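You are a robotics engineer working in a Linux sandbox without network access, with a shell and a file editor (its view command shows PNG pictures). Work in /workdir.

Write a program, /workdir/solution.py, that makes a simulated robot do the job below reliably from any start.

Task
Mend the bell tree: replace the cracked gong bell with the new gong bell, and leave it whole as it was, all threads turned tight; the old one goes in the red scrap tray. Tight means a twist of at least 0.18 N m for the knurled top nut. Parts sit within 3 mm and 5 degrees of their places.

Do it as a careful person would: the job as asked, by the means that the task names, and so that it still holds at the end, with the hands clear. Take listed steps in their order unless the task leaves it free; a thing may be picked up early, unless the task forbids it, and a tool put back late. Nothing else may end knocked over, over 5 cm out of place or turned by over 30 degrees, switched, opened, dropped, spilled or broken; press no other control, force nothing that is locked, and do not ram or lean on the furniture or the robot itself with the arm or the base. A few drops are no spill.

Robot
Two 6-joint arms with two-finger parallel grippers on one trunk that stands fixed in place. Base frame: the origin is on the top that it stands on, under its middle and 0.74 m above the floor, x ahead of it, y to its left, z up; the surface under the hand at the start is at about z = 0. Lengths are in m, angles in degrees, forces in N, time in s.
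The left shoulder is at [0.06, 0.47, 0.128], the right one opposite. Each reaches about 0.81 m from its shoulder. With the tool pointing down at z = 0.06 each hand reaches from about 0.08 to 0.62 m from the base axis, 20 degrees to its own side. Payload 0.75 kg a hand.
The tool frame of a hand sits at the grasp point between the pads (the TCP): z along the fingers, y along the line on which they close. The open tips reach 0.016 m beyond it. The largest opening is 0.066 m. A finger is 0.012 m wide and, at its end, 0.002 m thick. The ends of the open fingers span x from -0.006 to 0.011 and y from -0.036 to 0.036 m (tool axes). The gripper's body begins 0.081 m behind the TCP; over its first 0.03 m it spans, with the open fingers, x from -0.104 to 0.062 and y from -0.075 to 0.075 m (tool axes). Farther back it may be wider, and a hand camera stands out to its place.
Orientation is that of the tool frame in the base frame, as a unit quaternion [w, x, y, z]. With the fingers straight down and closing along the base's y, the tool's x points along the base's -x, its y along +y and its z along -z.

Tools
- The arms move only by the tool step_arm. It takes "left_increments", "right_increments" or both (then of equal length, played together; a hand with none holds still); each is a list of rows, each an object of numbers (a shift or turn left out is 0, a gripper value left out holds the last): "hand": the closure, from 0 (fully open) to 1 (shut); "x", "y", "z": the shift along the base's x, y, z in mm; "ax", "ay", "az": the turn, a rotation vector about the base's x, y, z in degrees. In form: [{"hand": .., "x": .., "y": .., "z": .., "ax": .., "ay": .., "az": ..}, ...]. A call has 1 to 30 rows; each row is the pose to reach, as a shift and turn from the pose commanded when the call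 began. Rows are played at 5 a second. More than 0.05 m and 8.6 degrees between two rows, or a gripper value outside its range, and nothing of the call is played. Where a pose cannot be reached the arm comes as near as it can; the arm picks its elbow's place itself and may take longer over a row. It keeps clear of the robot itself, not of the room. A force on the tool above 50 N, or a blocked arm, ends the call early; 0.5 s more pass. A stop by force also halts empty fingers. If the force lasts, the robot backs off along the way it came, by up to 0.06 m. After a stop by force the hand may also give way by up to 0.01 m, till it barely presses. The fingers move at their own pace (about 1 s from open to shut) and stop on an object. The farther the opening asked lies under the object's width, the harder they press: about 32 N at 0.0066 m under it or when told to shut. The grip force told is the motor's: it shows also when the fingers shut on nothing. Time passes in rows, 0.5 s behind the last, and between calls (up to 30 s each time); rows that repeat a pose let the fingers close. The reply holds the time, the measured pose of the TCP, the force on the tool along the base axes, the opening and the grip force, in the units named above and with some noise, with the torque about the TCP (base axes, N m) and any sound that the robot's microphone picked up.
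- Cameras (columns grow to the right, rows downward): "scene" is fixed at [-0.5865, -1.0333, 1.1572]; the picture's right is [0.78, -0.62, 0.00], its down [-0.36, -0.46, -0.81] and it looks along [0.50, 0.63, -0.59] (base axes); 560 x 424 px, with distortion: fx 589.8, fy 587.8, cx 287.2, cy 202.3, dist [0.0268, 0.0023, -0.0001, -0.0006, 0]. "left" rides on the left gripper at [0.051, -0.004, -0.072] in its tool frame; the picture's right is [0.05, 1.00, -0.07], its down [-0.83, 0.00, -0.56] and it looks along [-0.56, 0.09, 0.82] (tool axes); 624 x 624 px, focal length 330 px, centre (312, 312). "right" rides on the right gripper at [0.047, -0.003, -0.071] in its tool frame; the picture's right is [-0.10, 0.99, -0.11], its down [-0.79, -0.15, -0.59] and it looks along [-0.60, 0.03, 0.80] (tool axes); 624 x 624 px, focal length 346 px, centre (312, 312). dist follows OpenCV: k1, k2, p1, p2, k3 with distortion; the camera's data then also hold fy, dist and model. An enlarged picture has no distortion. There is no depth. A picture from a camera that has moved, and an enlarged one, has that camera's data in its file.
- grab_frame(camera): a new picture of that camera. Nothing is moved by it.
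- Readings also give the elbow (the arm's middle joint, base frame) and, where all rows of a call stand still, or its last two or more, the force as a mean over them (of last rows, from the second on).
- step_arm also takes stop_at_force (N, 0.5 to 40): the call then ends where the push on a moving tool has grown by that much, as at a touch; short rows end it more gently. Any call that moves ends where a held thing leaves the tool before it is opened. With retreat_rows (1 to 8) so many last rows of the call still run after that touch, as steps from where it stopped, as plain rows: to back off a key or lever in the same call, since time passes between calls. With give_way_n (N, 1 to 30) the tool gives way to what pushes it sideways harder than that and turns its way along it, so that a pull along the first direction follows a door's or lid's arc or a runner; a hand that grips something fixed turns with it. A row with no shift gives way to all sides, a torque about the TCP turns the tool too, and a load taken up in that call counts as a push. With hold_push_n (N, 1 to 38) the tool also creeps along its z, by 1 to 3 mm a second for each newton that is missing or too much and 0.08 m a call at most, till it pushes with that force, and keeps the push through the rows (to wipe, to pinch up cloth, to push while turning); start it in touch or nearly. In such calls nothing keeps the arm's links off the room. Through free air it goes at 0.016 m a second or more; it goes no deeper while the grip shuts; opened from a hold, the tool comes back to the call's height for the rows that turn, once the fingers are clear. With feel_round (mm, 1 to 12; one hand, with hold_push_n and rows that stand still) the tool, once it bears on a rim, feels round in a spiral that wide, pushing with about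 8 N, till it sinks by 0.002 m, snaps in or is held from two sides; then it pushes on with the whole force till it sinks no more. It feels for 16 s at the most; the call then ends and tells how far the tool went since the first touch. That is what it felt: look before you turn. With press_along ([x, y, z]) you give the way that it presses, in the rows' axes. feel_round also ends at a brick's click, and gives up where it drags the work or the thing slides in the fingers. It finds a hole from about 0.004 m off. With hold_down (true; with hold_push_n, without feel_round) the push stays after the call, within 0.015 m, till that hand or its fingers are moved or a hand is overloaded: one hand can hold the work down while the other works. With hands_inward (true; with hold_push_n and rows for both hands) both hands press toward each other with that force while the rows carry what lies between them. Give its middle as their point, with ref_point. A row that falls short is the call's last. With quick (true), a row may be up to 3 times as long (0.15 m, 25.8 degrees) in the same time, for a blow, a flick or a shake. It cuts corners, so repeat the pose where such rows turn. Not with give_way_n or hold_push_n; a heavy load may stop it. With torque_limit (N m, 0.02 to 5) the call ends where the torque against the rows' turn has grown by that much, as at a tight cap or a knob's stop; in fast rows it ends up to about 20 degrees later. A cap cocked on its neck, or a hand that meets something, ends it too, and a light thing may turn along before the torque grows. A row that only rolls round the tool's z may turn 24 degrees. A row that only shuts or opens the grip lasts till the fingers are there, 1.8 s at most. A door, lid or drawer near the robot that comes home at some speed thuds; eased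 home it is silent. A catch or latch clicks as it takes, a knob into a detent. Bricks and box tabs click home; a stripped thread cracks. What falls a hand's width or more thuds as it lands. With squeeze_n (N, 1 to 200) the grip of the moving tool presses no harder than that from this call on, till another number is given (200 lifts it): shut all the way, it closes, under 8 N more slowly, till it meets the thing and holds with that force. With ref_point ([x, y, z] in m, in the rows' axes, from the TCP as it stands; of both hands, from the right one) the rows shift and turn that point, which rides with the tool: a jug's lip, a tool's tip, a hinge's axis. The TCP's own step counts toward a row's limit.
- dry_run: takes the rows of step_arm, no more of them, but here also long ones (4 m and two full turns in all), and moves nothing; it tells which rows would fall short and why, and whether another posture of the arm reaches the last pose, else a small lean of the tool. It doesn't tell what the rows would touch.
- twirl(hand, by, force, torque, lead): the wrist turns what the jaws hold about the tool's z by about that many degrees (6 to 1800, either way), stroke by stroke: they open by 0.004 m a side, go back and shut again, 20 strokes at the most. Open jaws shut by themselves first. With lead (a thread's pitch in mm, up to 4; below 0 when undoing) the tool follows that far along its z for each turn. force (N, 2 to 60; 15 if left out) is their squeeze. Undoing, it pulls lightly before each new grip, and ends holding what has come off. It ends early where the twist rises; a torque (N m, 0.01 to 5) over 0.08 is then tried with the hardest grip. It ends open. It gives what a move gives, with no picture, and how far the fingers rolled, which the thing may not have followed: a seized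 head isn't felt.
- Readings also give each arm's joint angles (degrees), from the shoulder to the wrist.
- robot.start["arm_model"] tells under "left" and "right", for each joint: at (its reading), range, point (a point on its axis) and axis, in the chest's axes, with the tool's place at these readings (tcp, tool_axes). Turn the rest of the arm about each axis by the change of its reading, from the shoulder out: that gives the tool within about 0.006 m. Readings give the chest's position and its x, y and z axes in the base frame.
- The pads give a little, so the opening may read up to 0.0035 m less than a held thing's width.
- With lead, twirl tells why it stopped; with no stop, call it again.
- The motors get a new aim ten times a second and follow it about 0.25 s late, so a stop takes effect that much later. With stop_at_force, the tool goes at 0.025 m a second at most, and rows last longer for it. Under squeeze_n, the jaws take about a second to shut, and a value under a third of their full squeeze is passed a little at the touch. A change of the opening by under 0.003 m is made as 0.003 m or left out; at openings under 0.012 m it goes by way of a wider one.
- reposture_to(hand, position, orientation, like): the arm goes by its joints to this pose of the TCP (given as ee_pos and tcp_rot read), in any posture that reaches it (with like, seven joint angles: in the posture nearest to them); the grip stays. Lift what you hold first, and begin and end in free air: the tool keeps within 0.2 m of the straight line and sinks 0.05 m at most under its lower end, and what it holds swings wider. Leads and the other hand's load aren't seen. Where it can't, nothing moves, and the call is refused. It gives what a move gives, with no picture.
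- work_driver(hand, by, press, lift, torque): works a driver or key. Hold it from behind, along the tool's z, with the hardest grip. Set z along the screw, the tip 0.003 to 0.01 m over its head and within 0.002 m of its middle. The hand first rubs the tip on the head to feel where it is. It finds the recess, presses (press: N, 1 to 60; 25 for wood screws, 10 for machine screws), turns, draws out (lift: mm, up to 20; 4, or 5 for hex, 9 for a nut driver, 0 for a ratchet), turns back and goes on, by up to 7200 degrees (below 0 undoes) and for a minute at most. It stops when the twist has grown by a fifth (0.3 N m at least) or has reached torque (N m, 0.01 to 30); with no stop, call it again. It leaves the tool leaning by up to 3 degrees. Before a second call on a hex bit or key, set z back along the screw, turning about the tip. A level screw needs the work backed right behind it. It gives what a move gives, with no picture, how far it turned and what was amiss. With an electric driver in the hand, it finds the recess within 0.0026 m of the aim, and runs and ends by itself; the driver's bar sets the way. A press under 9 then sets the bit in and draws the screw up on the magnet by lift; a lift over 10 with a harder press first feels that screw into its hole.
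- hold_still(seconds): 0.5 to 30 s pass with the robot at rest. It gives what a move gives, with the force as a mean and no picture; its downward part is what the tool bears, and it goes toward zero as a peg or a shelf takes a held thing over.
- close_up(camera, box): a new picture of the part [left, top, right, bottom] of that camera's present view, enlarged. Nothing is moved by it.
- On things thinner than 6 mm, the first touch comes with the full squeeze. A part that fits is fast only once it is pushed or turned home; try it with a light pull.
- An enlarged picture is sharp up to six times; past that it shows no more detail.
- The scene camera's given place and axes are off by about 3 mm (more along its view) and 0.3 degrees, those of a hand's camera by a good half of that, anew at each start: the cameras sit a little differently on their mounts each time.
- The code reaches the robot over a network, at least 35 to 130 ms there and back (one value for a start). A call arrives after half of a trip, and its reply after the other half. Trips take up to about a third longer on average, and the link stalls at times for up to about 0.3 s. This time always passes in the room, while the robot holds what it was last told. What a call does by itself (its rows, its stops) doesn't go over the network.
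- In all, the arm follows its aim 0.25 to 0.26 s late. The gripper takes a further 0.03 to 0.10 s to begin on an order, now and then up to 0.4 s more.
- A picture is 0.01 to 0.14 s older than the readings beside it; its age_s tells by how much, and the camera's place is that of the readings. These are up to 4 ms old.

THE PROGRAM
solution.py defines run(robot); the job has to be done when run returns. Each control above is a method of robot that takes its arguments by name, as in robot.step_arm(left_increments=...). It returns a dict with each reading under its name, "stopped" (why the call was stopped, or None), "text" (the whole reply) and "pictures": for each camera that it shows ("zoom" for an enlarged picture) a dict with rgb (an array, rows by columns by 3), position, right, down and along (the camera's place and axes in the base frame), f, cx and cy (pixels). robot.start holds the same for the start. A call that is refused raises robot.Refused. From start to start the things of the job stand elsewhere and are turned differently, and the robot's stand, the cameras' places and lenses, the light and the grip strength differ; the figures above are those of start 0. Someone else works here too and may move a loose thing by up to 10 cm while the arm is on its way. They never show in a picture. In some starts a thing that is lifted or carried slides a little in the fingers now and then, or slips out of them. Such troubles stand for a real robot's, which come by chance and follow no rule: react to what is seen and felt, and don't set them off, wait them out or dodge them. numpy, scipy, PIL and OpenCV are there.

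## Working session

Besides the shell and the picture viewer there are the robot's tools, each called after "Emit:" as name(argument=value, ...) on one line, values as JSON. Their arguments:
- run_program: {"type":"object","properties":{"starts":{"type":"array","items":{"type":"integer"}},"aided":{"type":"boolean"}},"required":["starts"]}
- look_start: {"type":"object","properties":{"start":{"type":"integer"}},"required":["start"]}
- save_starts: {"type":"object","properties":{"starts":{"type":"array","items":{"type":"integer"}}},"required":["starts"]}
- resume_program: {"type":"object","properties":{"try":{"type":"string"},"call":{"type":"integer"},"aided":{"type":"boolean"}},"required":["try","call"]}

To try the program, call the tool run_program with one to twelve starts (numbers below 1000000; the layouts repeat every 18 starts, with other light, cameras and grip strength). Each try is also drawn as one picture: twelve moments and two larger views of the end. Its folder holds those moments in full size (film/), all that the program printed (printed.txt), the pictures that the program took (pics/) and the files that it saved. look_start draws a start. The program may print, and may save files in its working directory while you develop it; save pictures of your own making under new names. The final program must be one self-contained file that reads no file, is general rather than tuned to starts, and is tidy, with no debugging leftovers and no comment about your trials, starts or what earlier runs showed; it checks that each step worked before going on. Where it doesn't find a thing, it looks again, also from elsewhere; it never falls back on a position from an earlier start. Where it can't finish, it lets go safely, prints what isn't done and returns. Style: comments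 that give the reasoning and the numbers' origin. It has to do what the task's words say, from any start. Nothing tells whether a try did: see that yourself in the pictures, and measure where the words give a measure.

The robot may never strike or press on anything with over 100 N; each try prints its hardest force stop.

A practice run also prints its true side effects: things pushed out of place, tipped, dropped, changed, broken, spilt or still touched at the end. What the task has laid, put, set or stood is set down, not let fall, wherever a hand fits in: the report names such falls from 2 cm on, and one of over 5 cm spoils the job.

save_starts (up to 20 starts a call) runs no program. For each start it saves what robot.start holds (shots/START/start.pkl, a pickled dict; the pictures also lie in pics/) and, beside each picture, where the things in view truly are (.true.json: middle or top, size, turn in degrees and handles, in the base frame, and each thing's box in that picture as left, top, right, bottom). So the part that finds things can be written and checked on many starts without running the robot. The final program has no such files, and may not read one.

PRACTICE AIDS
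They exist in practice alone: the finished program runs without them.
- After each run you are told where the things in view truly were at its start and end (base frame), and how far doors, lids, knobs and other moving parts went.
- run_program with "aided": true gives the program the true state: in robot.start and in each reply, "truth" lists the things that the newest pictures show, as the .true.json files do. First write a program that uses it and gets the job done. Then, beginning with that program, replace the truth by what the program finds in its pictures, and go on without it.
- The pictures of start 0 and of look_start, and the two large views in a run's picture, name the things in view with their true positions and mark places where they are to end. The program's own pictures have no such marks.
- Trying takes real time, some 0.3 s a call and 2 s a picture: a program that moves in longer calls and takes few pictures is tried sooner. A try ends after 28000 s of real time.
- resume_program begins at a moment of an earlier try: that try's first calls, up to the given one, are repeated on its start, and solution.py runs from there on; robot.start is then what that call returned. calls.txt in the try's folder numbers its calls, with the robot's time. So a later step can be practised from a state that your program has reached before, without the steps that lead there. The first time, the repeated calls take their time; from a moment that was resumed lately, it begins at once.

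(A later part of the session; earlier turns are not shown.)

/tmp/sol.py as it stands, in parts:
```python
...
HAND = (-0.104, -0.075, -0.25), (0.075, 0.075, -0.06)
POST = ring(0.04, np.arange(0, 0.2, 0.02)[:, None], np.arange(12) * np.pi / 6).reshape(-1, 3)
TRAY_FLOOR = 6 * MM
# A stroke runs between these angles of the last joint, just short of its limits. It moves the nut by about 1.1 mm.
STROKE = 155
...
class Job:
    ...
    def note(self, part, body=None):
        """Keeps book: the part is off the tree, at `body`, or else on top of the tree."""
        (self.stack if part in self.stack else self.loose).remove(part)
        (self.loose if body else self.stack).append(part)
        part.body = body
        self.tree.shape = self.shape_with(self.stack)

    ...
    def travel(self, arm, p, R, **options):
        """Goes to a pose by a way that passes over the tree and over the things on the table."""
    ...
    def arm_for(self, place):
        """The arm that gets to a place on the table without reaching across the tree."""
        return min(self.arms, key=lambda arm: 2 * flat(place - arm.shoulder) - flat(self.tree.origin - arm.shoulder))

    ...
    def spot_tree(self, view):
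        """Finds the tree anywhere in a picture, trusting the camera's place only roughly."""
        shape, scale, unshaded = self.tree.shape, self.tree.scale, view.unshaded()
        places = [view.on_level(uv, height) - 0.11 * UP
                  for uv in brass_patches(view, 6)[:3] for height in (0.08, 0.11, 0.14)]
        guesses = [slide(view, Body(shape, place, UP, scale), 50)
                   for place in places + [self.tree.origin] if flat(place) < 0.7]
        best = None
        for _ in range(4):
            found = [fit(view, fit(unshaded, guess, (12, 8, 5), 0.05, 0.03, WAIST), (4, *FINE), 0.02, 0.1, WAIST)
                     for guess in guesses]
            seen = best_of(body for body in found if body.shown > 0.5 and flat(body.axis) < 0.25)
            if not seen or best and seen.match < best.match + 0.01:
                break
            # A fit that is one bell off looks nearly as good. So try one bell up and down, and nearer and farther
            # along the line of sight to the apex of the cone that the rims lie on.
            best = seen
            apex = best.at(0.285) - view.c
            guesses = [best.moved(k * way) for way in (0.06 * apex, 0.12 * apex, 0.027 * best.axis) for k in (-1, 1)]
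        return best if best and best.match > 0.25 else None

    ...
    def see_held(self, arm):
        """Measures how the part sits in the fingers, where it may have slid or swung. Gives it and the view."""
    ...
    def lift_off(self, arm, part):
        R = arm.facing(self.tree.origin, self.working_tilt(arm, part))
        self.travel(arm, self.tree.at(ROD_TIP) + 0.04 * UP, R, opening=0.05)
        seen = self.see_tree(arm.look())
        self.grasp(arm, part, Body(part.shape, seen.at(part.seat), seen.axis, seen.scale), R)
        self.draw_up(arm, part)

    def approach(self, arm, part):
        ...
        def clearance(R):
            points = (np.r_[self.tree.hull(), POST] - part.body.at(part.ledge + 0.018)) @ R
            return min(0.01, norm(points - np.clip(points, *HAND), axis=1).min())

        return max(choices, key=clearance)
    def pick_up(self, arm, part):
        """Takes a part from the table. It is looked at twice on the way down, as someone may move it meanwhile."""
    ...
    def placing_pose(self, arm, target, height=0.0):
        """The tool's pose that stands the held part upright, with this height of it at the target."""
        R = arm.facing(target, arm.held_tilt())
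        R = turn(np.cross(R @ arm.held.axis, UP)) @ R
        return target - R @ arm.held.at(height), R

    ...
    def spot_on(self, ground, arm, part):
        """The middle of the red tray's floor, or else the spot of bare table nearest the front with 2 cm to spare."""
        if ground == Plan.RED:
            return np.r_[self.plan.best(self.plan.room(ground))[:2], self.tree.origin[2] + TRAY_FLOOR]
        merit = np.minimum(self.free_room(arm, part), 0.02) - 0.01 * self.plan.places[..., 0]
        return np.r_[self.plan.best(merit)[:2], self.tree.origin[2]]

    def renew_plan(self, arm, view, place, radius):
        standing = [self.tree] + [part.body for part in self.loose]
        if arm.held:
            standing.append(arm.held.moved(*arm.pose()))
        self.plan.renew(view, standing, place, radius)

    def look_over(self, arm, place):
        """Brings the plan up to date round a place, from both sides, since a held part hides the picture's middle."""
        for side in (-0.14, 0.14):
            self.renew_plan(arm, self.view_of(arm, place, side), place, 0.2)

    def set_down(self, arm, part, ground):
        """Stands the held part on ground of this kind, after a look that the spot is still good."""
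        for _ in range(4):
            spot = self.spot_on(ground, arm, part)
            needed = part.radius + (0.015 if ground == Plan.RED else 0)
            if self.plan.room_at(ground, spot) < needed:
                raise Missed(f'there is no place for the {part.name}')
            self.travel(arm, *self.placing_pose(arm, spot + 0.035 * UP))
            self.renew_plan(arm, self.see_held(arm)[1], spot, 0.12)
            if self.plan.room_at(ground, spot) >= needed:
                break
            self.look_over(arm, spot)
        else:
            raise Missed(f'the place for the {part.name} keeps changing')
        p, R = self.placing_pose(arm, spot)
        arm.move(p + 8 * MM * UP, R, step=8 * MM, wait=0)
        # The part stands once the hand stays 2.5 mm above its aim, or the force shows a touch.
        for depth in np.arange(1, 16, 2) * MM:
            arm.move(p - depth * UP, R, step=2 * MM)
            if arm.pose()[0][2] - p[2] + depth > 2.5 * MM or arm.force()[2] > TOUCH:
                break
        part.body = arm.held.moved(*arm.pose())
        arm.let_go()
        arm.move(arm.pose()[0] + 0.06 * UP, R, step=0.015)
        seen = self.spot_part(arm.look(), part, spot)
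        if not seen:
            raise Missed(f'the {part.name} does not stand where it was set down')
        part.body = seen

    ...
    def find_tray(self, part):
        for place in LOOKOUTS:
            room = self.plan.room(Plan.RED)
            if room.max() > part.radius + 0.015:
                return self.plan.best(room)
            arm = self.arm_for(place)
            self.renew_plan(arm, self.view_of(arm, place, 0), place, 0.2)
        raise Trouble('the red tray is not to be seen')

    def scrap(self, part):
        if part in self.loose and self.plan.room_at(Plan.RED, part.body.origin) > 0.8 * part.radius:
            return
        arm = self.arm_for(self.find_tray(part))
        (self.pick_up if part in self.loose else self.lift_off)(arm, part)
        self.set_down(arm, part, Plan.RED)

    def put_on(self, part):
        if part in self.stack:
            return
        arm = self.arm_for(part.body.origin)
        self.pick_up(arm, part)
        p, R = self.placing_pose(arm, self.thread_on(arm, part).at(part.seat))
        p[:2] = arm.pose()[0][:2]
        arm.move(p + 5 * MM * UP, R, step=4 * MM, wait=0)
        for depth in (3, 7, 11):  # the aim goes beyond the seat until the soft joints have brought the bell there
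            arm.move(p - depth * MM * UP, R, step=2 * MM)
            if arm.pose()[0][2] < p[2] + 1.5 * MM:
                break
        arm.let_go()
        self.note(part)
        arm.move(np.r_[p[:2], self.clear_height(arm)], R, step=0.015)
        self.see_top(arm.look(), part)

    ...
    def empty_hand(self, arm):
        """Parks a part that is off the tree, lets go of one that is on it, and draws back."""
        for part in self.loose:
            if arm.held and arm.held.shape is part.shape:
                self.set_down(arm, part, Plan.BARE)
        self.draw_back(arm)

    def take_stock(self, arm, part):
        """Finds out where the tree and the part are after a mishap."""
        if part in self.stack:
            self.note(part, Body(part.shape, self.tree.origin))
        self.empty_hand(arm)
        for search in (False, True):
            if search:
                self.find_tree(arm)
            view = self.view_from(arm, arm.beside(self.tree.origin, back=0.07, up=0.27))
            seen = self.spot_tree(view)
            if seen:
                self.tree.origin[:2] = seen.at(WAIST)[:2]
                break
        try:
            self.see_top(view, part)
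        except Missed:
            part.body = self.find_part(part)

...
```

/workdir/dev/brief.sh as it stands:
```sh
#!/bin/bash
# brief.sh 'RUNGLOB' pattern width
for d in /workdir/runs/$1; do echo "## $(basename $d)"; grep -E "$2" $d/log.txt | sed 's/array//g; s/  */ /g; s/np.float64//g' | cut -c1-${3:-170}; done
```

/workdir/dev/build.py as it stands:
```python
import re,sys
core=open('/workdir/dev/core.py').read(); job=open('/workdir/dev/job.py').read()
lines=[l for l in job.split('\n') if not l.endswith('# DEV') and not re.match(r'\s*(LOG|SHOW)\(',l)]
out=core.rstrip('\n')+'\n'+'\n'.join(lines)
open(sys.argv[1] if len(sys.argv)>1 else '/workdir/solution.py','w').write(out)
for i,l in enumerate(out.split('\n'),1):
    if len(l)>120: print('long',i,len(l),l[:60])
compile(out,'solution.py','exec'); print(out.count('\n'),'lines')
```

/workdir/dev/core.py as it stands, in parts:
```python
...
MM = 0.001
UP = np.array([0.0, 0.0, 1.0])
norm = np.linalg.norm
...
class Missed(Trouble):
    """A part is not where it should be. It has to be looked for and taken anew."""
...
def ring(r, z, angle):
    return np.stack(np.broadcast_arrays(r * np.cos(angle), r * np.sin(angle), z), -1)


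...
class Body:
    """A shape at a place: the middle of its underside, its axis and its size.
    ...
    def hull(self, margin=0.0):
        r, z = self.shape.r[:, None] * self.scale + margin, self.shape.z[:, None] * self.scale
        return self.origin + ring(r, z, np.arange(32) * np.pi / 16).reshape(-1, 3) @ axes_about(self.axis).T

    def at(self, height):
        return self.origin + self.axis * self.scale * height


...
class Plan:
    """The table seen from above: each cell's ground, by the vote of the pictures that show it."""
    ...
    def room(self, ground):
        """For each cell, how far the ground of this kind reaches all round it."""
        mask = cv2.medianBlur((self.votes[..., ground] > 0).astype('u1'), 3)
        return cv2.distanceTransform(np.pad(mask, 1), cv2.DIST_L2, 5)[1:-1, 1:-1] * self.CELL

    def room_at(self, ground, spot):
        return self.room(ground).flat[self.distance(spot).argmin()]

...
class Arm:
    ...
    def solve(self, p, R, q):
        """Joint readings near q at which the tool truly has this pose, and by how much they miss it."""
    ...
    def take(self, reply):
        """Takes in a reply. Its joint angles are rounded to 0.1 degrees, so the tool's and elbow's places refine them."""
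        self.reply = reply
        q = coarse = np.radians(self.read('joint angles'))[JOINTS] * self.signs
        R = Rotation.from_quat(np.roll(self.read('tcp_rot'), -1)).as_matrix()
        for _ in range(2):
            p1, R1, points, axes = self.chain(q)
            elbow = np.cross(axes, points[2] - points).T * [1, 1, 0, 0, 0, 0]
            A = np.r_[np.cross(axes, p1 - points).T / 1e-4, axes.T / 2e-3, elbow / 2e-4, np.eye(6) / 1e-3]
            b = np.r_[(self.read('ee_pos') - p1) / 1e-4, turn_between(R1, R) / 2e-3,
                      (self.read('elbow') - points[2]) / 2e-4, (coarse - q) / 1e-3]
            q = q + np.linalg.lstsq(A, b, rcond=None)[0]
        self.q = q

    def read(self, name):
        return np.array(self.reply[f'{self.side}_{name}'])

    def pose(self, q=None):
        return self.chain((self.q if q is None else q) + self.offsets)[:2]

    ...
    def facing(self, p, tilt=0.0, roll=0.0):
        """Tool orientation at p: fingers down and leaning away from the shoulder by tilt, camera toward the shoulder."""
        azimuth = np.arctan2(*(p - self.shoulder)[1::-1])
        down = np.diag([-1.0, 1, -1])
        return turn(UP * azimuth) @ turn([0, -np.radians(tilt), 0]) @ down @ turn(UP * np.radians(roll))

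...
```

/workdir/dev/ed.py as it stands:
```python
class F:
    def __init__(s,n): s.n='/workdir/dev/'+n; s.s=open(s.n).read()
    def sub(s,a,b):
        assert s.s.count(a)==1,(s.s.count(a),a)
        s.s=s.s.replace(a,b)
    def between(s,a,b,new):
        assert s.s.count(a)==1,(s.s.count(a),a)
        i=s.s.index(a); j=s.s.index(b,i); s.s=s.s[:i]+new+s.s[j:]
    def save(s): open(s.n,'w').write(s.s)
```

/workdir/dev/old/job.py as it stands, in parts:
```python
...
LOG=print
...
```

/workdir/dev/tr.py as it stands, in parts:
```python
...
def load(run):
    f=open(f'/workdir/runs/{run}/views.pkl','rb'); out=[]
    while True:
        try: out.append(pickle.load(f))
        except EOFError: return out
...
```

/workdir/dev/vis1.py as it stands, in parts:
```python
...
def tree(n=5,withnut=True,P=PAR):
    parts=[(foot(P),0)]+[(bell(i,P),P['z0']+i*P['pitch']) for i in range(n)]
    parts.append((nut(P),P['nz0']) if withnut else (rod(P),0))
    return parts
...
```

```bash
cd /workdir; python3 - <<'EOF'
import sys; sys.path.insert(0,'/workdir/dev')
from ed import F
f=F('job.py')
f.sub('''        if part in self.stack:
            self.note(part, Body(part.shape, self.tree.origin))
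        self.empty_hand(arm)
''','''        self.empty_hand(arm)
        self.note(part, Body(part.shape, np.r_[arm.pose()[0][:2], self.tree.origin[2]]))  # most likely under the hand
''')
f.between('''        for _ in range(4):
            spot = self.spot_on(''','''        p, R = self.placing_pose(arm, spot)
''','''        needed = part.radius + (TRAY_MARGIN if ground == Plan.RED else 0)
        spot = None
        for attempt in range(4):
            if attempt:
                self.look_over(arm, spot)
            spot = self.spot_on(ground, arm, part)
            LOG('spot', spot / MM, (self.plan.room_at(ground, spot) - needed) / MM)
            if ground == Plan.RED and self.plan.room_at(ground, spot) < needed:
                raise Missed('the red tray is not where it was')
            self.travel(arm, *self.placing_pose(arm, spot + 0.035 * UP))
            self.renew_plan(arm, self.see_held(arm)[1], spot, 0.12)
            LOG('room', (self.plan.room_at(ground, spot) - needed) / MM)
            if self.plan.room_at(ground, spot) >= needed:
                break
''')
f.sub('''TRAY_FLOOR = 6 * MM
''','''# The height of a tray's floor over the table, and how far a bell's rim is kept from the tray's wall.
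TRAY_FLOOR, TRAY_MARGIN = 6 * MM, 15 * MM
''')
f.sub("if room.max() > part.radius + 0.015:","if room.max() >= part.radius + TRAY_MARGIN:")
f.between('''    def scrap(self, part):''','''    def put_on(''','''    def in_tray(self, part):
        return part in self.loose and self.plan.room_at(Plan.RED, part.body.origin) > 0.8 * part.radius

    def scrap(self, part):
        if self.in_tray(part):
            return
        arm = self.arm_for(self.find_tray(part))
        if part in self.loose:
            self.pick_up(arm, part)
        else:
            self.lift_off(arm, part)
        self.set_down(arm, part, Plan.RED)
        if not self.in_tray(part):
            raise Missed(f'the {part.name} is not in the red tray')

''')
f.sub("POST = ring(0.04,","POST = ring(0.025,")
f.sub('''            points = (np.r_[self.tree.hull(), POST] - part.body.at(part.ledge + 0.018)) @ R
            return min(0.01, norm(points - np.clip(points, *HAND), axis=1).min())
''','''            p = part.body.at(part.ledge + 0.018)
            points = (np.r_[self.tree.hull(), POST] - p) @ R
            return arm.solve(p, R, arm.q)[1] < MM, min(0.01, norm(points - np.clip(points, *HAND), axis=1).min())
''')
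f.sub("LOG('approach', least, np.array([clearance(R) for R in choices]) / MM)","LOG('approach', least, np.array([clearance(R)[1] if clearance(R)[0] else -1e-3 for R in choices]) / MM)")
f.save()
f=F('core.py')
f.sub('''"""Takes in a reply. Its joint angles are rounded to 0.1 degrees, so the tool's and elbow's places refine them."""''','''"""Takes in a reply. Its joint angles, rounded to 0.1 degrees, are refined by the tool's and elbow's places."""''')
f.sub('''"""Tool orientation at p: fingers down and leaning away from the shoulder by tilt, camera toward the shoulder."""''','''"""Tool orientation at p: camera toward the shoulder, fingers down and leaning away from it by `tilt`."""''')
f.save()
EOF
python3 dev/build.py /tmp/sol.py; grep -h '^top .* bell' runs/026_*/log.txt runs/025_*/log.txt | awk '{printf "%.1f ", $7-$8}'; echo; rm -rf runs/00* runs/01*
```

```text
1374 lines
-1.4 0.0 -0.2 -2.6 1.8 -0.2 -1.5 -0.8 -0.0 -3.3 -5.3 0.1 0.9 -0.2 0.2 2.3 0.0 -0.0 -3.9 0.2 0.3 -2.6 -2.1 -2.2 -1.2 -2.7 3.9 0.6 0.3 0.3 0.2 0.5 -0.7 -1.0 -0.3 0.1 -0.6 0.9 0.3 -2.5 -0.2 -1.1 -2.4 -0.3 0.6 -0.5 
```

Emit:
run_program(starts=[33,36,3], aided=true)

```text
start 33: the program ran to its end; ended at 1089 s after 537 calls; force stops 0; side effects: none; picture: runs/027_start33/film.png
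truly, at the start (base frame, m): bell tree foot middle [0.253, -0.103, 0.086], turned -130.0 degrees; largest gong bell middle [0.253, -0.103, 0.047], turned -130.0 degrees; large gong bell middle [0.253, -0.103, 0.073], turned -130.0 degrees; new gong bell middle [0.289, -0.297, 0.017], turned -95.0 degrees; small gong bell middle [0.253, -0.103, 0.125], turned -130.0 degrees; smallest gong bell middle [0.253, -0.103, 0.151], turned -130.0 degrees; knurled top nut middle [0.253, -0.103, 0.186], turned -130.0 degrees; cracked gong bell middle [0.253, -0.103, 0.099], turned -130.0 degrees; red scrap tray top [0.272, 0.143, 0.0], turned -87.0 degrees; spares tray middle [0.273, -0.328, 0.002], turned -101.0 degrees; leaflet middle [0.602, -0.169, 0.127], turned -93.0 degrees
truly, at the end (base frame, m): bell tree foot middle [0.252, -0.103, 0.086], turned -138.0 degrees; largest gong bell middle [0.252, -0.102, 0.047], turned -139.0 degrees; large gong bell middle [0.252, -0.102, 0.073], turned -140.0 degrees; new gong bell middle [0.252, -0.102, 0.099], turned -93.0 degrees; small gong bell middle [0.252, -0.103, 0.125], turned -139.0 degrees; smallest gong bell middle [0.252, -0.103, 0.151], turned -137.0 degrees; knurled top nut middle [0.252, -0.103, 0.186], turned -162.0 degrees; cracked gong bell middle [0.281, 0.151, 0.017], turned -115.0 degrees; red scrap tray top [0.272, 0.143, 0.0], turned -87.0 degrees; spares tray middle [0.273, -0.328, 0.002], turned -101.0 degrees; yellow t-shirt middle [0.476, -0.608, 0.03], its own corners (two of the hem, then the upper outer ends) [[0.475, -0.529, 0.0], [0.48, -0.602, -0.001], [0.376, -0.653, -0.001], [0.556, -0.557, -0.001]], the middle of its top edge [0.45, -0.691, 0.003], 21% lying open; clothes basket middle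 [0.467, -0.605, 0.032], turned 178.0 degrees; red scrap tray middle [0.272, 0.143, 0.002], turned -87.0 degrees
Looking again: a part left the fingers.
Looking again: the smallest bell is not where it was.
Looking again: a part left the fingers.
Looking again: a part left the fingers.
Looking again: a part left the fingers.
The new bell is on the tree, the top nut is tight and the cracked bell lies in the red tray.

start 36: the program ran to its end; ended at 1157 s after 584 calls; force stops 0; side effects: none; picture: runs/027_start36/film.png
truly, at the start (base frame, m): bell tree foot middle [0.26, -0.071, 0.094], turned -91.0 degrees; largest gong bell middle [0.26, -0.071, 0.054], turned -91.0 degrees; large gong bell middle [0.26, -0.071, 0.081], turned -91.0 degrees; new gong bell middle [0.273, -0.287, 0.023], turned -91.0 degrees; small gong bell middle [0.26, -0.071, 0.134], turned -91.0 degrees; smallest gong bell middle [0.26, -0.071, 0.161], turned -91.0 degrees; knurled top nut middle [0.26, -0.071, 0.197], turned -91.0 degrees; cracked gong bell middle [0.26, -0.071, 0.107], turned -91.0 degrees; red scrap tray top [0.247, 0.12, 0.006], turned -108.0 degrees; spares tray middle [0.239, -0.302, 0.008], turned -98.0 degrees; leaflet middle [0.581, -0.012, 0.132], turned -94.0 degrees
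truly, at the end (base frame, m): bell tree foot middle [0.253, -0.071, 0.094], turned -101.0 degrees; largest gong bell middle [0.252, -0.071, 0.054], turned -102.0 degrees; large gong bell middle [0.253, -0.071, 0.081], turned -103.0 degrees; new gong bell middle [0.253, -0.071, 0.107], turned -88.0 degrees; small gong bell middle [0.253, -0.071, 0.134], turned -99.0 degrees; smallest gong bell middle [0.253, -0.071, 0.161], turned -99.0 degrees; knurled top nut middle [0.253, -0.071, 0.196], turned -128.0 degrees; cracked gong bell middle [0.248, 0.126, 0.023], turned -79.0 degrees; red scrap tray top [0.247, 0.12, 0.006], turned -108.0 degrees; spares tray middle [0.239, -0.302, 0.008], turned -98.0 degrees; yellow t-shirt middle [0.41, -0.626, 0.036], its own corners (two of the hem, then the upper outer ends) [[0.413, -0.547, 0.005], [0.415, -0.62, 0.005], [0.308, -0.667, 0.005], [0.492, -0.578, 0.005]], the middle of its top edge [0.38, -0.708, 0.009], 21% lying open; clothes basket middle [0.401, -0.623, 0.042], turned 175.0 degrees; red scrap tray middle [0.247, 0.12, 0.008], turned -108.0 degrees
Looking again: a part left the fingers.
Looking again: a part left the fingers.
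Looking again: a part left the fingers.
Looking again: a part left the fingers.
The new bell is on the tree, the top nut is tight and the cracked bell lies in the red tray.

start 3: the program ran to its end; ended at 988 s after 492 calls; force stops 0; side effects: none; picture: runs/027_start3/film.png
truly, at the start (base frame, m): bell tree foot middle [0.322, 0.093, 0.092], turned -108.0 degrees; largest gong bell middle [0.322, 0.093, 0.05], turned -108.0 degrees; large gong bell middle [0.322, 0.093, 0.078], turned -108.0 degrees; new gong bell middle [0.271, -0.116, 0.017], turned -108.0 degrees; small gong bell middle [0.322, 0.093, 0.134], turned -108.0 degrees; smallest gong bell middle [0.322, 0.093, 0.162], turned -108.0 degrees; knurled top nut middle [0.322, 0.093, 0.199], turned -108.0 degrees; cracked gong bell middle [0.322, 0.093, 0.106], turned -108.0 degrees; red scrap tray top [0.288, 0.315, 0.0], turned -94.0 degrees; red scrap tray middle [0.288, 0.315, 0.002], turned -94.0 degrees; yellow t-shirt middle [0.512, -0.469, 0.029], its own corners (two of the hem, then the upper outer ends) [[0.506, -0.39, -0.001], [0.515, -0.462, -0.001], [0.415, -0.521, -0.002], [0.588, -0.413, -0.002]], the middle of its top edge [0.491, -0.553, 0.002], 20% lying open; clothes basket middle [0.503, -0.467, 0.031], turned -179.0 degrees
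truly, at the end (base frame, m): bell tree foot middle [0.316, 0.099, 0.092], turned -110.0 degrees; largest gong bell middle [0.316, 0.099, 0.05], turned -110.0 degrees; large gong bell middle [0.315, 0.099, 0.078], turned -111.0 degrees; new gong bell middle [0.315, 0.098, 0.106], turned -106.0 degrees; small gong bell middle [0.316, 0.098, 0.134], turned -109.0 degrees; smallest gong bell middle [0.315, 0.099, 0.162], turned -130.0 degrees; knurled top nut middle [0.316, 0.099, 0.199], turned -164.0 degrees; cracked gong bell middle [0.287, 0.325, 0.017], turned -84.0 degrees; red scrap tray top [0.288, 0.315, 0.0], turned -94.0 degrees; red scrap tray middle [0.288, 0.315, 0.002], turned -94.0 degrees; yellow t-shirt middle [0.512, -0.469, 0.029], its own corners (two of the hem, then the upper outer ends) [[0.506, -0.39, -0.001], [0.515, -0.462, -0.001], [0.415, -0.521, -0.002], [0.588, -0.413, -0.002]], the middle of its top edge [0.491, -0.553, 0.002], 20% lying open; clothes basket middle [0.503, -0.467, 0.031], turned -179.0 degrees; spares tray middle [0.29, -0.138, 0.002], turned -95.0 degrees
Looking again: the fingers missed the smallest bell.
Looking again: the smallest bell does not sit on the tree.
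The new bell is on the tree, the top nut is tight and the cracked bell lies in the red tray.
```

```bash
cd /workdir; for s in 33 36 3; do echo "#### $s"; grep -B7 MISSED runs/027_start$s/log.txt | sed 's/array//g; s/  */ /g; s/np.float64//g' | cut -c1-210 | head -44; done
```

```text
#### 33
#229 step_ r (5, [2.8, 0.1, -14.6, -0.1, -0.2]) t 511.2 p [ 294.9 -299.1 37. ] F [0.82, 1.05, 2.99] T [-0.07, 0.17, -0.09] w 44.5 0.0 r 3.3 
#230 step_ r (3, [0.7, 1.3, 4.1, 0.2, -0.2]) t 512.4 p [ 294. -300. 36.9] F [0.32, -0.11, -1.47] T [0.11, -0.11, -0.04] w 44.5 0.0 r 3.3 
#231 step_ r (5, [0.5, 0.4, -0.0, 0.1, -0.2]) t 514.0 p [ 294. -300. 36.9] F [-0.52, 0.11, 0.14] T [0.14, -0.06, 0.01] w 17.7 33.3 r 3.3 
#232 step_ r (3, [0, 0, 0, 0, 0]) t 515.2 p [ 294. -300. 36.9] F [-0.39, -0.42, -0.04] T [0.11, -0.11, -0.03] w 17.7 33.3 r 3.3 
width new bell 17.7 18.617360372855103
#233 step_ r (8, [3.0, 1.8, 45.8, 0.7, -1.3]) t 517.5 p [ 296. -299.2 78.4] F [1.4, 0.5, 1.2] T [-0.04, 0.17, -0.01] w 0.0 25.8 r 3.2 stopped in row 7 (right hand): the held thing left the tool; the commanded p
 > stopped in row 7 (right hand): the held thing left the tool; the commanded pose is now the measured one
MISSED a part left the fingers
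--
top small bell 0.38 0.6 height 118.49 118.59 [ 0.12 -0.79 -0. ] [-0.02 -0. ]
=== step 6 after call 298 put_on smallest bell
approach 0 [10. 10. 10. 10. 10. 10. 10. 10. 10. 10. 10. 10. 10. 10.]
#299 step_ r (20, [-253.2, -115.7, -67.8, -1.0, 0.8]) t 630.8 p [ 8.9 -221.2 158.1] F [0.01, 0.5, 2.71] T [-0.17, -0.04, 0.03] w 65.5 0.1 r 3.3 
part smallest bell (0.66, ([ 7.9 , -211.85, -5.97]))
#301 step_ r (7, [2.5, 1.4, -62.5, -0.3, -0.4]) t 633.5 p [ 10.4 -219.9 95. ] F [-0.78, 0.48, 2.98] T [-0.15, -0.06, -0.02] w 65.5 0.1 r 2.8 
part smallest bell (0.73, ([ -17.97, -166.29, -6.06]))
MISSED the smallest bell is not where it was
--
#467 step_ r (3, [0.5, -1.0, -1.7, -0.2, -0.2]) t 959.7 p [ 257.9 -112.4 175.3] F [1.9, 1.7, 12.3] T [-0.02, 0.12, 0.31] w 23.0 33.0 r 1.9 
#468 step_ r (3, [-0.1, 0.0, 0.8, 0.1, -0.5]) t 961.0 p [ 256.1 -113.6 175.5] F [-2.2, -3.0, 6.1] T [0.15, -0.09, 0.19] w 22.0 32.8 r 12.1 
#469 step_ r (3, [-1.7, 0.5, -1.7, -0.2, -0.6]) t 962.2 p [ 253.9 -113.4 175. ] F [0.3, -2.1, 10.9] T [0.06, 0.17, 0.29] w 21.7 33.3 r 21.0 
#470 step_ r (3, [0.3, -0.5, 0.9, 0.1, -0.5]) t 963.4 p [ 251.3 -112.1 174.5] F [-4.5, -3.8, 8.9] T [0.17, 0.02, 0.17] w 20.8 32.9 r 32.0 
#471 step_ r (3, [-4.0, 2.0, 0.6, 0.2, -0.6]) t 964.5 p [ 249.1 -111.4 173.8] F [0.2, 0.2, 10.5] T [0.12, 0.23, -0.02] w 19.0 32.7 r 42.7 
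#472 step_ r (6, [-0.0, 0.9, 4.3, 0.6, -1.8]) t 966.8 p [ 235.5 -104.9 174.7] F [-0.9, -0.5, -0.6] T [0.02, 0.03, 0.0] w 0.0 23.0 r 72.6 stopped in row 6 (right hand): the held thing left the tool; the commande
 > stopped in row 6 (right hand): the held thing left the tool; the commanded pose is now the measured one
MISSED a part left the fingers
--
width top nut 22.5 24.27934110480588
#487 step_ r (5, [-1.5, -1.2, -8.4, -0.8, -0.4]) t 996.2 p [ 261.3 -107.2 179.3] F [6.4, 8.5, 7.3] T [-0.19, 0.06, 0.17] w 22.5 32.7 r -125.8 
#488 step_ r (3, [1.6, -1.8, -6.7, -1.0, 0.1]) t 997.6 p [ 263. -107.8 178.9] F [4.9, 5.4, 12.1] T [0.14, -0.06, 0.23] w 22.0 32.6 r -116.5 
#489 step_ r (3, [2.2, -0.1, -0.2, 0.2, -0.5]) t 998.8 p [ 265.4 -108.6 177.9] F [3.3, 3.0, 11.4] T [0.27, -0.11, 0.44] w 21.3 33.1 r -108.7 
#490 step_ r (3, [1.4, 0.5, 0.3, 0.3, -0.6]) t 999.9 p [ 266.2 -110.9 177.4] F [2.1, 2.0, 9.2] T [-0.02, 0.08, 0.01] w 20.3 31.9 r -97.0 
#491 step_ r (5, [1.2, -0.2, 2.7, 0.4, -1.5]) t 1002.0 p [ 277.6 -120.9 175.1] F [3.6, 0.1, 0.0] T [0.01, -0.01, 0.0] w 0.0 25.6 r -67.4 stopped in row 5 (right hand): the held thing left the tool; the commande
 > stopped in row 5 (right hand): the held thing left the tool; the commanded pose is now the measured one
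MISSED a part left the fingers
--
#508 step_ r (5, [-1.5, -1.2, -5.3, -0.5, -0.9]) t 1034.2 p [ 258.6 -108.4 178.1] F [1.7, 1.0, 0.5] T [0.09, 0.07, 0.4] w 22.5 32.7 r -127.7 
#509 step_ r (3, [-1.2, -1.4, -10.5, -1.1, 0.4]) t 1035.3 p [ 260.3 -108.6 177.8] F [2.4, 1.1, 10.9] T [0.11, -0.08, 0.26] w 22.7 33.0 r -117.3 
#510 step_ r (3, [1.9, -0.4, 0.2, 0.3, -0.7]) t 1036.5 p [ 262.7 -109.9 176.6] F [4.6, 5.7, 14.1] T [-0.12, 0.06, 0.12] w 22.0 33.3 r -107.2 
#511 step_ r (3, [1.7, -0.6, 0.7, 0.1, -0.5]) t 1037.7 p [ 264.8 -111.2 175.9] F [4.9, 3.2, 11.8] T [-0.06, 0.05, 0.15] w 21.3 33.1 r -97.5 
#512 step_ r (3, [3.0, -1.7, -0.3, 0.0, -0.4]) t 1038.9 p [ 267. -113.9 175.1] F [1.3, -1.1, 8.8] T [0.03, -0.01, 0.0] w 18.7 32.4 r -86.5 
#513 step_ r (5, [2.5, -0.8, 3.3, 0.6, -1.8]) t 1040.8 p [ 274.6 -122. 174.5] F [1.2, -2.9, 1.7] T [0.38, -0.04, 0.03] w 0.0 24.3 r -58.3 stopped in row 5 (right hand): the held thing left the tool; the command
 > stopped in row 5 (right hand): the held thing left the tool; the commanded pose is now the measured one
MISSED a part left the fingers
#### 36
#484 step_ r (3, [-2.2, 0.7, -0.8, -0.3, -0.2]) t 985.3 p [256.1 -77.1 184.2] F [-2.1, -2.7, 8.2] T [0.15, -0.09, 0.1] w 23.2 30.8 r 2.3 
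#485 step_ r (3, [-1.6, 0.6, -0.5, -0.2, -0.3]) t 986.4 p [254.3 -77.5 184.2] F [-3.5, -7.2, 7.0] T [0.01, -0.1, 0.15] w 22.4 30.9 r 11.7 
#486 step_ r (3, [-0.9, -0.7, -0.3, -0.3, -0.3]) t 987.6 p [252.1 -77.8 183.8] F [-1.0, -0.4, 11.7] T [-0.16, 0.18, 0.3] w 22.4 30.9 r 20.7 
#487 step_ r (3, [-3.2, 0.5, 0.8, -0.1, -0.1]) t 988.8 p [249.3 -77.5 183.3] F [-1.6, -3.2, 11.4] T [0.26, 0.03, 0.02] w 20.9 30.9 r 31.9 
#488 step_ r (6, [-0.3, 1.6, 6.8, 0.8, -1.3]) t 990.6 p [238.4 -71.1 183.3] F [-9.3, -6.0, 0.2] T [0.18, -0.03, 0.03] w 15.2 24.6 r 62.7 
#489 step_ r (6, [-9.6, 2.7, -1.4, 0.0, -0.4]) t 991.5 p [231.5 -70.3 184.2] F [-2.4, -3.3, 0.5] T [0.22, -0.2, -0.04] w 0.0 24.1 r 63.2 stopped in row 1 (right hand): the held thing left the tool; the commande
 > stopped in row 1 (right hand): the held thing left the tool; the commanded pose is now the measured one
MISSED a part left the fingers
--
width top nut 22.8 25.000268810132226
#507 step_ r (5, [0.5, -0.8, -9.4, -0.8, 0.9]) t 1023.1 p [257.9 -69.4 188. ] F [6.3, 9.2, 11.4] T [-0.3, 0.05, 0.12] w 23.2 31.1 r -125.8 
#508 step_ r (3, [2.4, -2.1, -3.3, -0.6, 0.2]) t 1024.3 p [260.1 -70.7 187.8] F [4.8, 5.4, 6.5] T [0.0, 0.01, 0.28] w 22.4 31.1 r -117.0 
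#509 step_ r (3, [1.9, -1.7, -5.4, -0.7, 0.4]) t 1025.5 p [262.6 -71.9 186. ] F [3.5, 3.2, 9.6] T [0.04, -0.12, 0.1] w 21.3 30.8 r -106.8 
#510 step_ r (3, [2.9, -1.5, -2.0, -0.3, -0.1]) t 1026.7 p [265.6 -75. 182.9] F [4.8, 6.2, 12.3] T [-0.02, 0.08, 0.0] w 18.6 30.8 r -95.9 
#511 step_ r (6, [2.4, -0.3, 3.8, 0.6, -0.3]) t 1028.7 p [274.6 -85.1 180.5] F [0.4, -0.7, 0.5] T [-0.05, -0.02, 0.02] w 0.0 19.4 r -70.4 stopped in row 6 (right hand): the held thing left the tool; the command
 > stopped in row 6 (right hand): the held thing left the tool; the commanded pose is now the measured one
MISSED a part left the fingers
--
#532 step_ r (5, [-1.4, -0.6, -6.7, -0.5, 0.7]) t 1064.2 p [255.7 -70.2 187.9] F [5.1, 6.6, 4.0] T [-0.07, 0.04, 0.43] w 23.6 30.5 r -127.7 
#533 step_ r (3, [1.1, -1.5, -11.2, -1.4, 0.8]) t 1065.4 p [258. -70.8 187.5] F [5.0, 7.7, 13.1] T [-0.11, 0.03, 0.14] w 23.2 30.4 r -116.4 
#534 step_ r (3, [1.6, -1.0, -1.0, -0.1, 0.0]) t 1066.5 p [259.6 -71.8 187.1] F [4.4, 5.9, 12.2] T [0.06, -0.14, 0.26] w 22.4 31.2 r -107.6 
#535 step_ r (3, [2.2, -0.5, -0.7, -0.0, -0.2]) t 1067.7 p [262.5 -73.4 185.7] F [5.8, 6.5, 14.9] T [-0.23, 0.1, 0.14] w 21.7 31.5 r -97.4 
#536 step_ r (3, [3.0, -1.9, 0.4, -0.1, -0.0]) t 1068.9 p [264.4 -76.4 184.5] F [1.9, 0.4, 11.2] T [0.13, -0.07, 0.04] w 19.0 31.1 r -86.9 
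#537 step_ r (5, [3.0, -0.2, 5.2, 0.7, -0.7]) t 1070.8 p [274.4 -86.9 182.8] F [1.5, 1.0, 0.1] T [0.22, 0.06, -0.01] w 0.0 23.3 r -58.6 stopped in row 5 (right hand): the held thing left the tool; the commanded
 > stopped in row 5 (right hand): the held thing left the tool; the commanded pose is now the measured one
MISSED a part left the fingers
--
#553 step_ r (3, [0, 0, 0, 0, 0]) t 1099.6 p [254.5 -71.3 186. ] F [-2.95, -7.28, 0.23] T [0.28, 0.03, 0.02] w 23.6 31.1 r -154.9 
width top nut 23.599999999999998 25.000268810132226
#554 step_ r (5, [0.1, -1.2, -1.5, 0.2, 0.2]) t 1101.2 p [256.3 -70.4 185.8] F [2.2, 2.8, 0.7] T [-0.16, 0.11, 0.42] w 23.6 30.9 r -127.3 
#555 step_ r (3, [-2.1, -1.9, -14.7, -1.9, 1.2]) t 1102.4 p [258.7 -70.7 183.8] F [4.6, 5.1, 15.1] T [-0.16, 0.01, 0.09] w 23.2 31.3 r -116.5 
#556 step_ r (6, [3.5, -0.8, 6.2, 1.0, -0.6]) t 1104.1 p [264.2 -76.2 182.9] F [3.0, -0.1, 8.8] T [0.1, -0.06, 0.08] w 19.4 30.7 r -86.5 
#557 step_ r (5, [4.3, -1.3, 3.3, 0.7, -0.7]) t 1106.3 p [267.8 -82.6 183.1] F [-0.7, -5.8, 0.2] T [0.26, -0.01, 0.02] w 0.0 24.0 r -56.8 stopped in row 5 (right hand): the held thing left the tool; the command
 > stopped in row 5 (right hand): the held thing left the tool; the commanded pose is now the measured one
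MISSED a part left the fingers
#### 3
#305 step_ l (6, [1.8, -0.7, -16.4, 0.1, -0.2]) t 627.7 p [ 2.8 226.7 31. ] F [-0.53, -0.74, 3.78] T [0.25, -0.04, 0.06] w 44.8 0.0 r -1.7 
#306 step_ l (3, [-1.6, 2.0, 5.3, -0.5, -0.0]) t 628.8 p [ 2.7 229.1 31.4] F [-0.97, -5.88, -3.0] T [-0.21, 0.06, 0.04] w 44.8 0.0 r -1.5 
#307 step_ l (3, [-0.8, -1.9, 1.5, -1.0, 0.1]) t 630.0 p [ 1.3 228.5 33.6] F [-1.07, -5.75, -1.07] T [0.25, -0.03, 0.05] w 44.8 0.1 r -1.2 
#308 step_ l (3, [1.2, -1.8, -0.1, 0.2, 0.0]) t 631.1 p [ 2.5 228.5 33.4] F [0.2, 1.64, -1.52] T [-0.19, 0.09, 0.0] w 44.8 0.0 r -1.1 
#309 step_ l (5, [-0.5, 0.1, -0.0, 0.0, -0.0]) t 632.7 p [ 2.7 228.8 33.4] F [0.26, 1.36, -0.67] T [0.18, -0.09, -0.03] w 0.0 24.9 r -1.3 
#310 step_ l (3, [0, 0, 0, 0, 0]) t 633.9 p [ 2.7 228.7 33.4] F [-0.06, 1.01, -0.5] T [0.13, -0.1, -0.06] w 0.0 25.2 r -1.3 
width smallest bell 0.0 20.02837165635662
MISSED the fingers missed the smallest bell
--
seat [ 0.4 -0.32 -0.51]
#339 step_ l (3, [0.4, 0.1, 8.1, -0.7, -0.6]) t 686.4 p [322.7 92.6 183.9] F [2.69, -4.72, 4.83] T [-0.16, -0.1, 0.07] w 18.4 33.3 r -1.4 
#340 step_ l (5, [0.0, -0.0, -0.0, 0.0, 0.0]) t 688.8 p [322.7 92.6 184. ] F [1.96, -2.71, 1.44] T [0.16, 0.19, 0.0] w 44.4 0.0 r -1.4 
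#341 step_ l (3, [0, 0, 0, 0, 0]) t 690.0 p [322.7 92.6 184. ] F [3.07, -4.05, 2.31] T [0.16, 0.21, 0.03] w 44.4 0.1 r -1.4 
#342 step_ l (6, [0.5, -1.4, 37.4, 0.5, 0.7]) t 691.8 p [321. 93.2 223.3] F [-5.94, 8.43, -4.65] T [-0.15, -0.18, 0.05] w 44.4 0.0 r -1.4 
tree 0.41 0.88 0.81 [319.75 93.58 187.71] [ 0.03 -0.04]
top smallest bell 0.41 0.53 height 142.29 145.62 [ 0. -0.71 -0. ] [-0.11 -0.1 ]
MISSED the smallest bell does not sit on the tree
```

```bash
cd /workdir; cat > dev/p7.py <<'EOF'
import sys,re,glob,pickle,numpy as np
sys.path.insert(0,'/workdir/dev'); import tr
for d in sorted(sum((glob.glob('/workdir/runs/'+g) for g in sys.argv[1:]),[])):
    L=open(d+'/log.txt').read().split('\n')
    idx=[i for i,l in enumerate(L) if l.startswith('twists') and len(l)>12]
    if not idx: continue
    V=tr.load(d.split('/')[-1])
    def ang(n):
        for m,tag,dd,b,ex,T in V:
            if m>n: 
                a=T['knurled top nut']; f=T['bell tree foot']; k='yaw' if 'yaw' in a else [x for x in a if 'turn' in x][0]
                return round((a[k]-f[k]+180)%360-180), round(f[k])
    print('##',d[-11:])
    # strokes after the last 'sunk top nut'
    i0=max(i for i,l in enumerate(L) if l.startswith('sunk top nut'))
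    st=None; out=[]
    for l in L[i0:]:
        if l.startswith('width'): st=[]; out.append(st)
        m=re.match(r'#(\d+) .* p \[(.*?)\] F \[(.*?)\] T \[(.*?)\] w (\S+) (\S+) r (\S+)',l)
        if m and st is not None:
            if float(m[5])>30: st=None; continue
            st.append((int(m[1]),np.array(m[2].split(),float),eval(m[4])[2],float(m[5]),float(m[7])))
    for st in out:
        if len(st)>3 and max(s[2] for s in st)>0.15:
            k=max(0,next(i for i,s in enumerate(st) if s[2]>0.1)-1)
            print('  ',ang(st[-1][0]),' '.join(f'{s[4]:.0f}:{s[2]:.2f}/{s[3]-st[0][3]:.1f}/{np.linalg.norm((s[1]-st[k][1])[:2]):.1f}' for s in st[k:]))
EOF
python3 dev/p7.py '026_*' '027_*' 2>&1 | cut -c1-260
```

```text
## 026_start20
   (44, -94) 127:0.32/0.0/0.0 118:0.32/0.3/0.5 107:0.22/0.8/1.9 97:0.12/0.5/2.8 87:0.07/-2.2/3.3 60:0.45/-2.2/1.8 50:0.47/-2.2/1.9 50:0.23/-2.2/2.0
## 026_start25
   (78, -107) -126:0.27/0.0/0.0 -118:0.34/0.0/0.1 -109:0.49/0.0/0.3 -108:0.28/0.0/0.3
## 026_start26
   (168, -115) 54:0.02/0.0/0.0 83:0.22/0.0/0.5 91:0.27/0.0/0.5 100:0.45/0.0/0.7 110:0.34/0.2/1.0 110:0.21/0.2/1.0
## 026_start27
   (114, -91) 113:0.08/-0.7/0.0 142:0.30/-0.7/1.4 142:0.15/-0.7/1.4
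## 026_start28
   (175, -100) 84:0.05/-0.4/0.0 112:0.28/-0.7/0.2 121:0.30/-0.7/0.3 130:0.42/-0.7/0.4 139:0.55/-0.4/0.5 140:0.30/-0.4/0.6
## 026_start30
   (-33, -99) -66:0.09/0.0/0.0 -38:0.24/0.0/0.3 -29:0.34/0.0/0.4 -20:0.52/0.0/0.4 -19:0.40/0.0/0.3
## 026_start31
   (-14, -98) -96:0.06/0.0/0.0 -67:0.20/0.0/0.8 -58:0.29/0.0/0.8 -49:0.42/0.0/0.9 -41:0.54/0.2/0.9 -39:0.29/0.0/0.9
## 026_start32
   (74, -111) -126:0.29/0.0/0.0 -118:0.38/0.0/0.4 -109:0.48/0.2/1.0 -108:0.29/0.0/1.1
## 026_start34
   (88, -102) -125:0.13/0.0/0.0 -116:0.27/-0.3/0.4 -107:0.26/-0.3/0.5 -98:0.44/-0.3/0.8 -89:0.41/0.3/1.5 -87:0.12/0.3/0.9
## 026_start35
   (-99, -102) -6:0.06/0.0/0.0 22:0.19/0.0/0.8 31:0.26/-0.3/1.0 41:0.39/-0.3/1.2 49:0.46/-0.3/1.2 50:0.30/-0.3/1.2
## /027_start3
   (-54, -110) 36:0.10/0.0/0.0 26:0.16/0.0/0.4 17:0.21/0.0/0.3 8:0.25/0.0/0.3 -2:0.40/0.0/0.3 -11:0.41/0.4/1.3 -11:0.34/0.4/1.3
## 027_start33
   (-9, -134) -66:0.10/0.0/0.0 -56:0.12/0.0/0.0 -46:0.15/0.0/0.6 -36:-0.01/-1.0/1.6 -8:0.34/-0.7/1.3 2:0.31/-0.2/2.4 12:0.19/-1.2/4.2 21:0.29/-1.5/5.6 32:0.17/-2.4/7.4 43:-0.02/-4.2/9.4 73:0.00/-23.2/23.5 76:-0.02/-23.2/22.7
   (-20, -135) -126:0.17/0.0/0.0 -116:0.23/-0.5/1.8 -109:0.44/-1.2/4.3 -97:0.01/-2.2/6.1 -67:0.00/-22.5/21.3 -64:0.02/-22.5/20.0
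   (-23, -137) -128:0.40/0.0/0.0 -117:0.26/0.2/1.7 -107:0.12/-0.5/4.4 -98:0.15/-1.2/6.8 -86:0.00/-3.8/10.0 -58:0.03/-22.5/21.0 -55:-0.01/-22.5/21.0
## 027_start36
   (-10, -96) -95:0.01/0.0/0.0 -66:0.19/0.0/0.4 -57:0.18/0.0/0.5 -47:0.17/0.0/0.5 -36:0.02/-0.7/1.2 -9:0.39/-0.7/1.8 2:0.10/-0.7/3.2 12:0.15/-1.5/4.4 21:0.30/-1.5/6.1 32:0.02/-3.0/8.4 63:0.03/-8.7/18.7 63:-0.04/-23.9/25.7 64:0.06/-23.9/24.0
   (-16, -96) -126:0.12/0.0/0.0 -117:0.28/-0.8/2.6 -107:0.10/-1.9/5.3 -96:0.00/-4.6/9.5 -70:0.02/-23.2/22.9 -70:0.02/-23.2/21.8
   (-25, -96) -128:0.43/0.0/0.0 -116:0.14/-0.4/2.4 -108:0.26/-1.2/4.2 -97:0.14/-1.9/7.5 -87:0.04/-4.6/10.7 -59:-0.01/-23.6/25.1 -58:0.02/-23.6/21.5
   (-26, -100) -127:0.42/0.0/0.0 -116:0.09/-0.4/2.4 -86:0.08/-4.2/9.8 -57:0.02/-23.6/16.8 -56:-0.03/-23.6/15.3
```

```bash
cd /workdir; dev/brief.sh '027_*' '^top .* bell|MISSED|^cal|^both|^room|^spot|^pull|^sunk|^approach' 150 | head -120; grep -h '^tree' runs/027_*/log.txt | awk '{print $3}' | sort -n | head -8 | tr '\n' ' '
```

```text
## 027_start3
cal left [0.46 0.47 0.44 0.45 0.43 0.52 0.53 0.54 0.48] [0.98 1.22 0.53 0.47 0.64 0.49 0.65 0.83 1.05] [320.02 90.04 -7.66] 1.031 [ 0. 0.07 0.08 1.18 
cal right [0.45 0.51 0.59 0.58 0.58 0.58 0.58 0.57 0.6 ] [2.14 0.93 0.39 1.24 0.88 0.67 1.67 0.8 1.62] [339.39 82.95 -7.36] 1.0335 [ 0.02 0.58 -0.1 -4
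both [322.02 91.34 -7.66] 1.0324 [1.36 1.28 0.47 0.58 0.83 0.63 0.62 0.97 1.08 2.31 0.91 0.38 1.45 0.83 0.59 1.56 0.73 1.59]
pull 7.772211268595952
pulled 6.857793749964536
spot [ 2. 171. -7.66] 27.54069671630859
room 27.54069671630859
spot [ 2. 234. -7.66] 28.30139761686325
room 28.30139761686325
spot [ 71. 156. -7.66] 56.01908132076264
room 56.01908132076264
spot [287. 324. -1.66] 16.7413982129097
room 9.559999642372134
approach 34 [10. 10. 10. 10. 10. -1. 10. 10. 10. 10. 10. 10. -1. 10.]
sunk new bell right 34 False [ 1.37 -0.61 -10.84]
top new bell 0.61 0.65 height 90.64 91.56 [ 0.85 -0.13 -0. ] [ 0.01 -0.03]
approach 0 [10. 10. 10. 10. 10. 10. -1. 10. 10. 10. 10. 10. 0. -1.]
sunk small bell left 1 False [-0.27 -0.31 -7.45]
top small bell 0.43 0.52 height 117.31 118.59 [ 0.14 -0.45 -0. ] [-0.09 -0.11]
approach 0 [10. 10. 10. 10. 10. 10. -1. 10. 10. 10. 10. 10. 10. -1.]
MISSED the fingers missed the smallest bell
top smallest bell 0.45 0.08 height 147.17 145.62 [0.14 0.21 0. ] [-0.01 0.03]
approach 0 [10. 10. 10. 10. 10. 10. 10. 10. 10. 10. 10. 10. 10. 10.]
sunk smallest bell left 1 False [ -0.24 -0.06 -10.59]
top smallest bell 0.41 0.53 height 142.29 145.62 [ 0. -0.71 -0. ] [-0.11 -0.1 ]
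MISSED the smallest bell does not sit on the tree
top smallest bell 0.44 0.47 height 144.54 145.62 [-0. -0.26 0. ] [-0.05 -0.04]
approach 0 [10. 10. 10. 10. 10. 10. -1. 10. 10. 10. 10. 10. 10. -1.]
sunk top nut left 0 False [ 0.48 -0.35 -3. ]
## 027_start33
cal left [0.37 0.42 0.49 0.49 0.49 0.49 0.48 0.49] [1.72 1.63 0.87 0.53 0.91 0.96 0.89 1.48] [ 251.11 -108.83 -6.82] 0.9596 [ 0.01 -0.04 -0.24 2.85 -1
cal right [0.44 0.42 0.38 0.42 0.39 0.5 0.49 0.5 0.49] [0.62 0.59 1.01 0.44 0.8 0.94 0.87 0.75 0.42] [258.59 -99.94 -6.3 ] 0.9599 [-0. 0.03 0.13 1.55 
both [ 265.54 -103.76 -6.52] 0.9597 [1.66 1.66 0.87 0.51 0.87 0.94 0.99 1.46 0.69 0.64 1.05 0.49 0.77 0.9 0.86 0.69 0.46]
pull 4.264883850739309
pulled 3.1190491606964965
spot [ 2. -276. -6.52] 35.35000041723251
room 35.35000041723251
spot [ 8. -213. -6.52] 22.892093564271928
room 22.892093564271928
spot [ 74. -270. -6.52] 48.33999886751175
room 48.33999886751175
spot [290. 153. -0.52] 21.513495085239413
room 20.9227907037735
approach 0 [10. 10. 10. 10. 10. 10. 10. 10. 10. 10. 10. 9.57 10. 10. ]
MISSED a part left the fingers
top new bell 0.42 0.1 height 93.97 91.56 [-0.01 0.03 0. ] [-0. 0.]
approach 0 [10. 10. 10. 10. 10. 10. 10. 10. 10. 10. 10. 6.39 10. 9.14]
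sunk new bell right 0 False [ 0.89 2. -10.15]
top new bell 0.45 0.59 height 90.25 91.56 [ 0.09 0.03 -0. ] [-0.1 -0.1]
approach 0 [10. 10. 10. 10. 10. 10. 10. 10. 10. 10. 10. 10. 10. 10.]
sunk small bell right 0 False [-0.08 0.14 -9.88]
top small bell 0.38 0.6 height 118.49 118.59 [ 0.12 -0.79 -0. ] [-0.02 -0. ]
approach 0 [10. 10. 10. 10. 10. 10. 10. 10. 10. 10. 10. 10. 10. 10.]
MISSED the smallest bell is not where it was
top smallest bell 0.35 0.12 height 146.26 145.62 [-0.32 -0.05 0. ] [-0.02 -0.01]
approach 0 [10. 10. 10. 10. 10. 10. 10. 10. 10. 10. 10. 10. 0. 10.]
sunk smallest bell right 0 False [-0.25 -0.38 -9.16]
top smallest bell 0.36 0.64 height 145.86 145.62 [ 0.26 -0.66 -0. ] [0.05 0.01]
approach 0 [10. 10. 10. 10. 10. -1. 10. 10. 10. 10. 10. 10. -1. 10.]
sunk top nut right 0 False [-0.29 0.53 -3.67]
MISSED a part left the fingers
MISSED a part left the fingers
MISSED a part left the fingers
## 027_start36
cal left [0.47 0.56 0.58 0.59 0.57 0.61 0.62 0.63 0.59] [1.4 1.48 1.38 0.68 0.38 0.92 1.38 0.91 0.69] [273.34 -63.29 -2.75] 0.9883 [ 0. 0.57 0.17 -4.1
cal right [0.37 0.38 0.35 0.36 0.34 0.41 0.43 0.43 0.42] [1.32 1.27 2.41 0.92 0.66 1.81 1.69 1.36 0.98] [258.54 -71.04 -1.13] 0.9879 [-0.02 -0.14 -0.0
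both [256.25 -69.67 -2.06] 0.9882 [1.33 1.59 1.33 0.54 0.41 0.88 1.36 0.99 0.81 1.33 1.21 2.37 0.98 0.64 1.99 1.72 1.38 1.03]
pull 1.1152834476126916
pull 9.895653566738105
pulled 9.278825785603573
spot [ 2. -276. -2.06] 59.349996900558466
room 59.349996900558466
spot [ 2. -210. -2.06] 47.436284179687505
room 47.436284179687505
spot [ 71. -270. -2.06] 35.70279344558716
room 35.70279344558716
spot [245. 129. 3.94] 24.466987190246584
room 19.676286218166354
approach 0 [10. 10. 10. 10. 10. 10. 10. 10. 10. 10. 10. 10. 10. 10.]
sunk new bell right -1 False [ 0.64 -0.31 -10.7 ]
top new bell 0.42 0.53 height 90.6 91.56 [-0.18 -0. -0. ] [-0.11 -0.01]
approach 0 [10. 10. 10. 10. 10. 10. 10. 10. 10. 10. 10. 10. 10. 10.]
sunk small bell right 0 False [ 0.58 0.04 -5.98]
top small bell 0.34 0.55 height 118.45 118.59 [-0.6 -0.81 0. ] [-0.14 0.02]
approach 0 [10. 10. 10. 10. 10. 10. 10. 10. 10. 10. 10. 10. 10. 10.]
sunk smallest bell right 0 False [-0.43 -0.05 -8.26]
top smallest bell 0.29 0.61 height 144.84 145.62 [-0.48 -0.69 -0. ] [-0.08 -0.09]
approach 0 [10. 10. 10. 10. 10. 10. 10. 10. 10. 10. 10. 10. 10. 10.]
sunk top nut right 0 False [ 0.06 0.41 -2.81]
MISSED a part left the fingers
MISSED a part left the fingers
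MISSED a part left the fingers
MISSED a part left the fingers
0.69 0.76 0.77 0.78 0.79 0.8 0.8 0.8 
```

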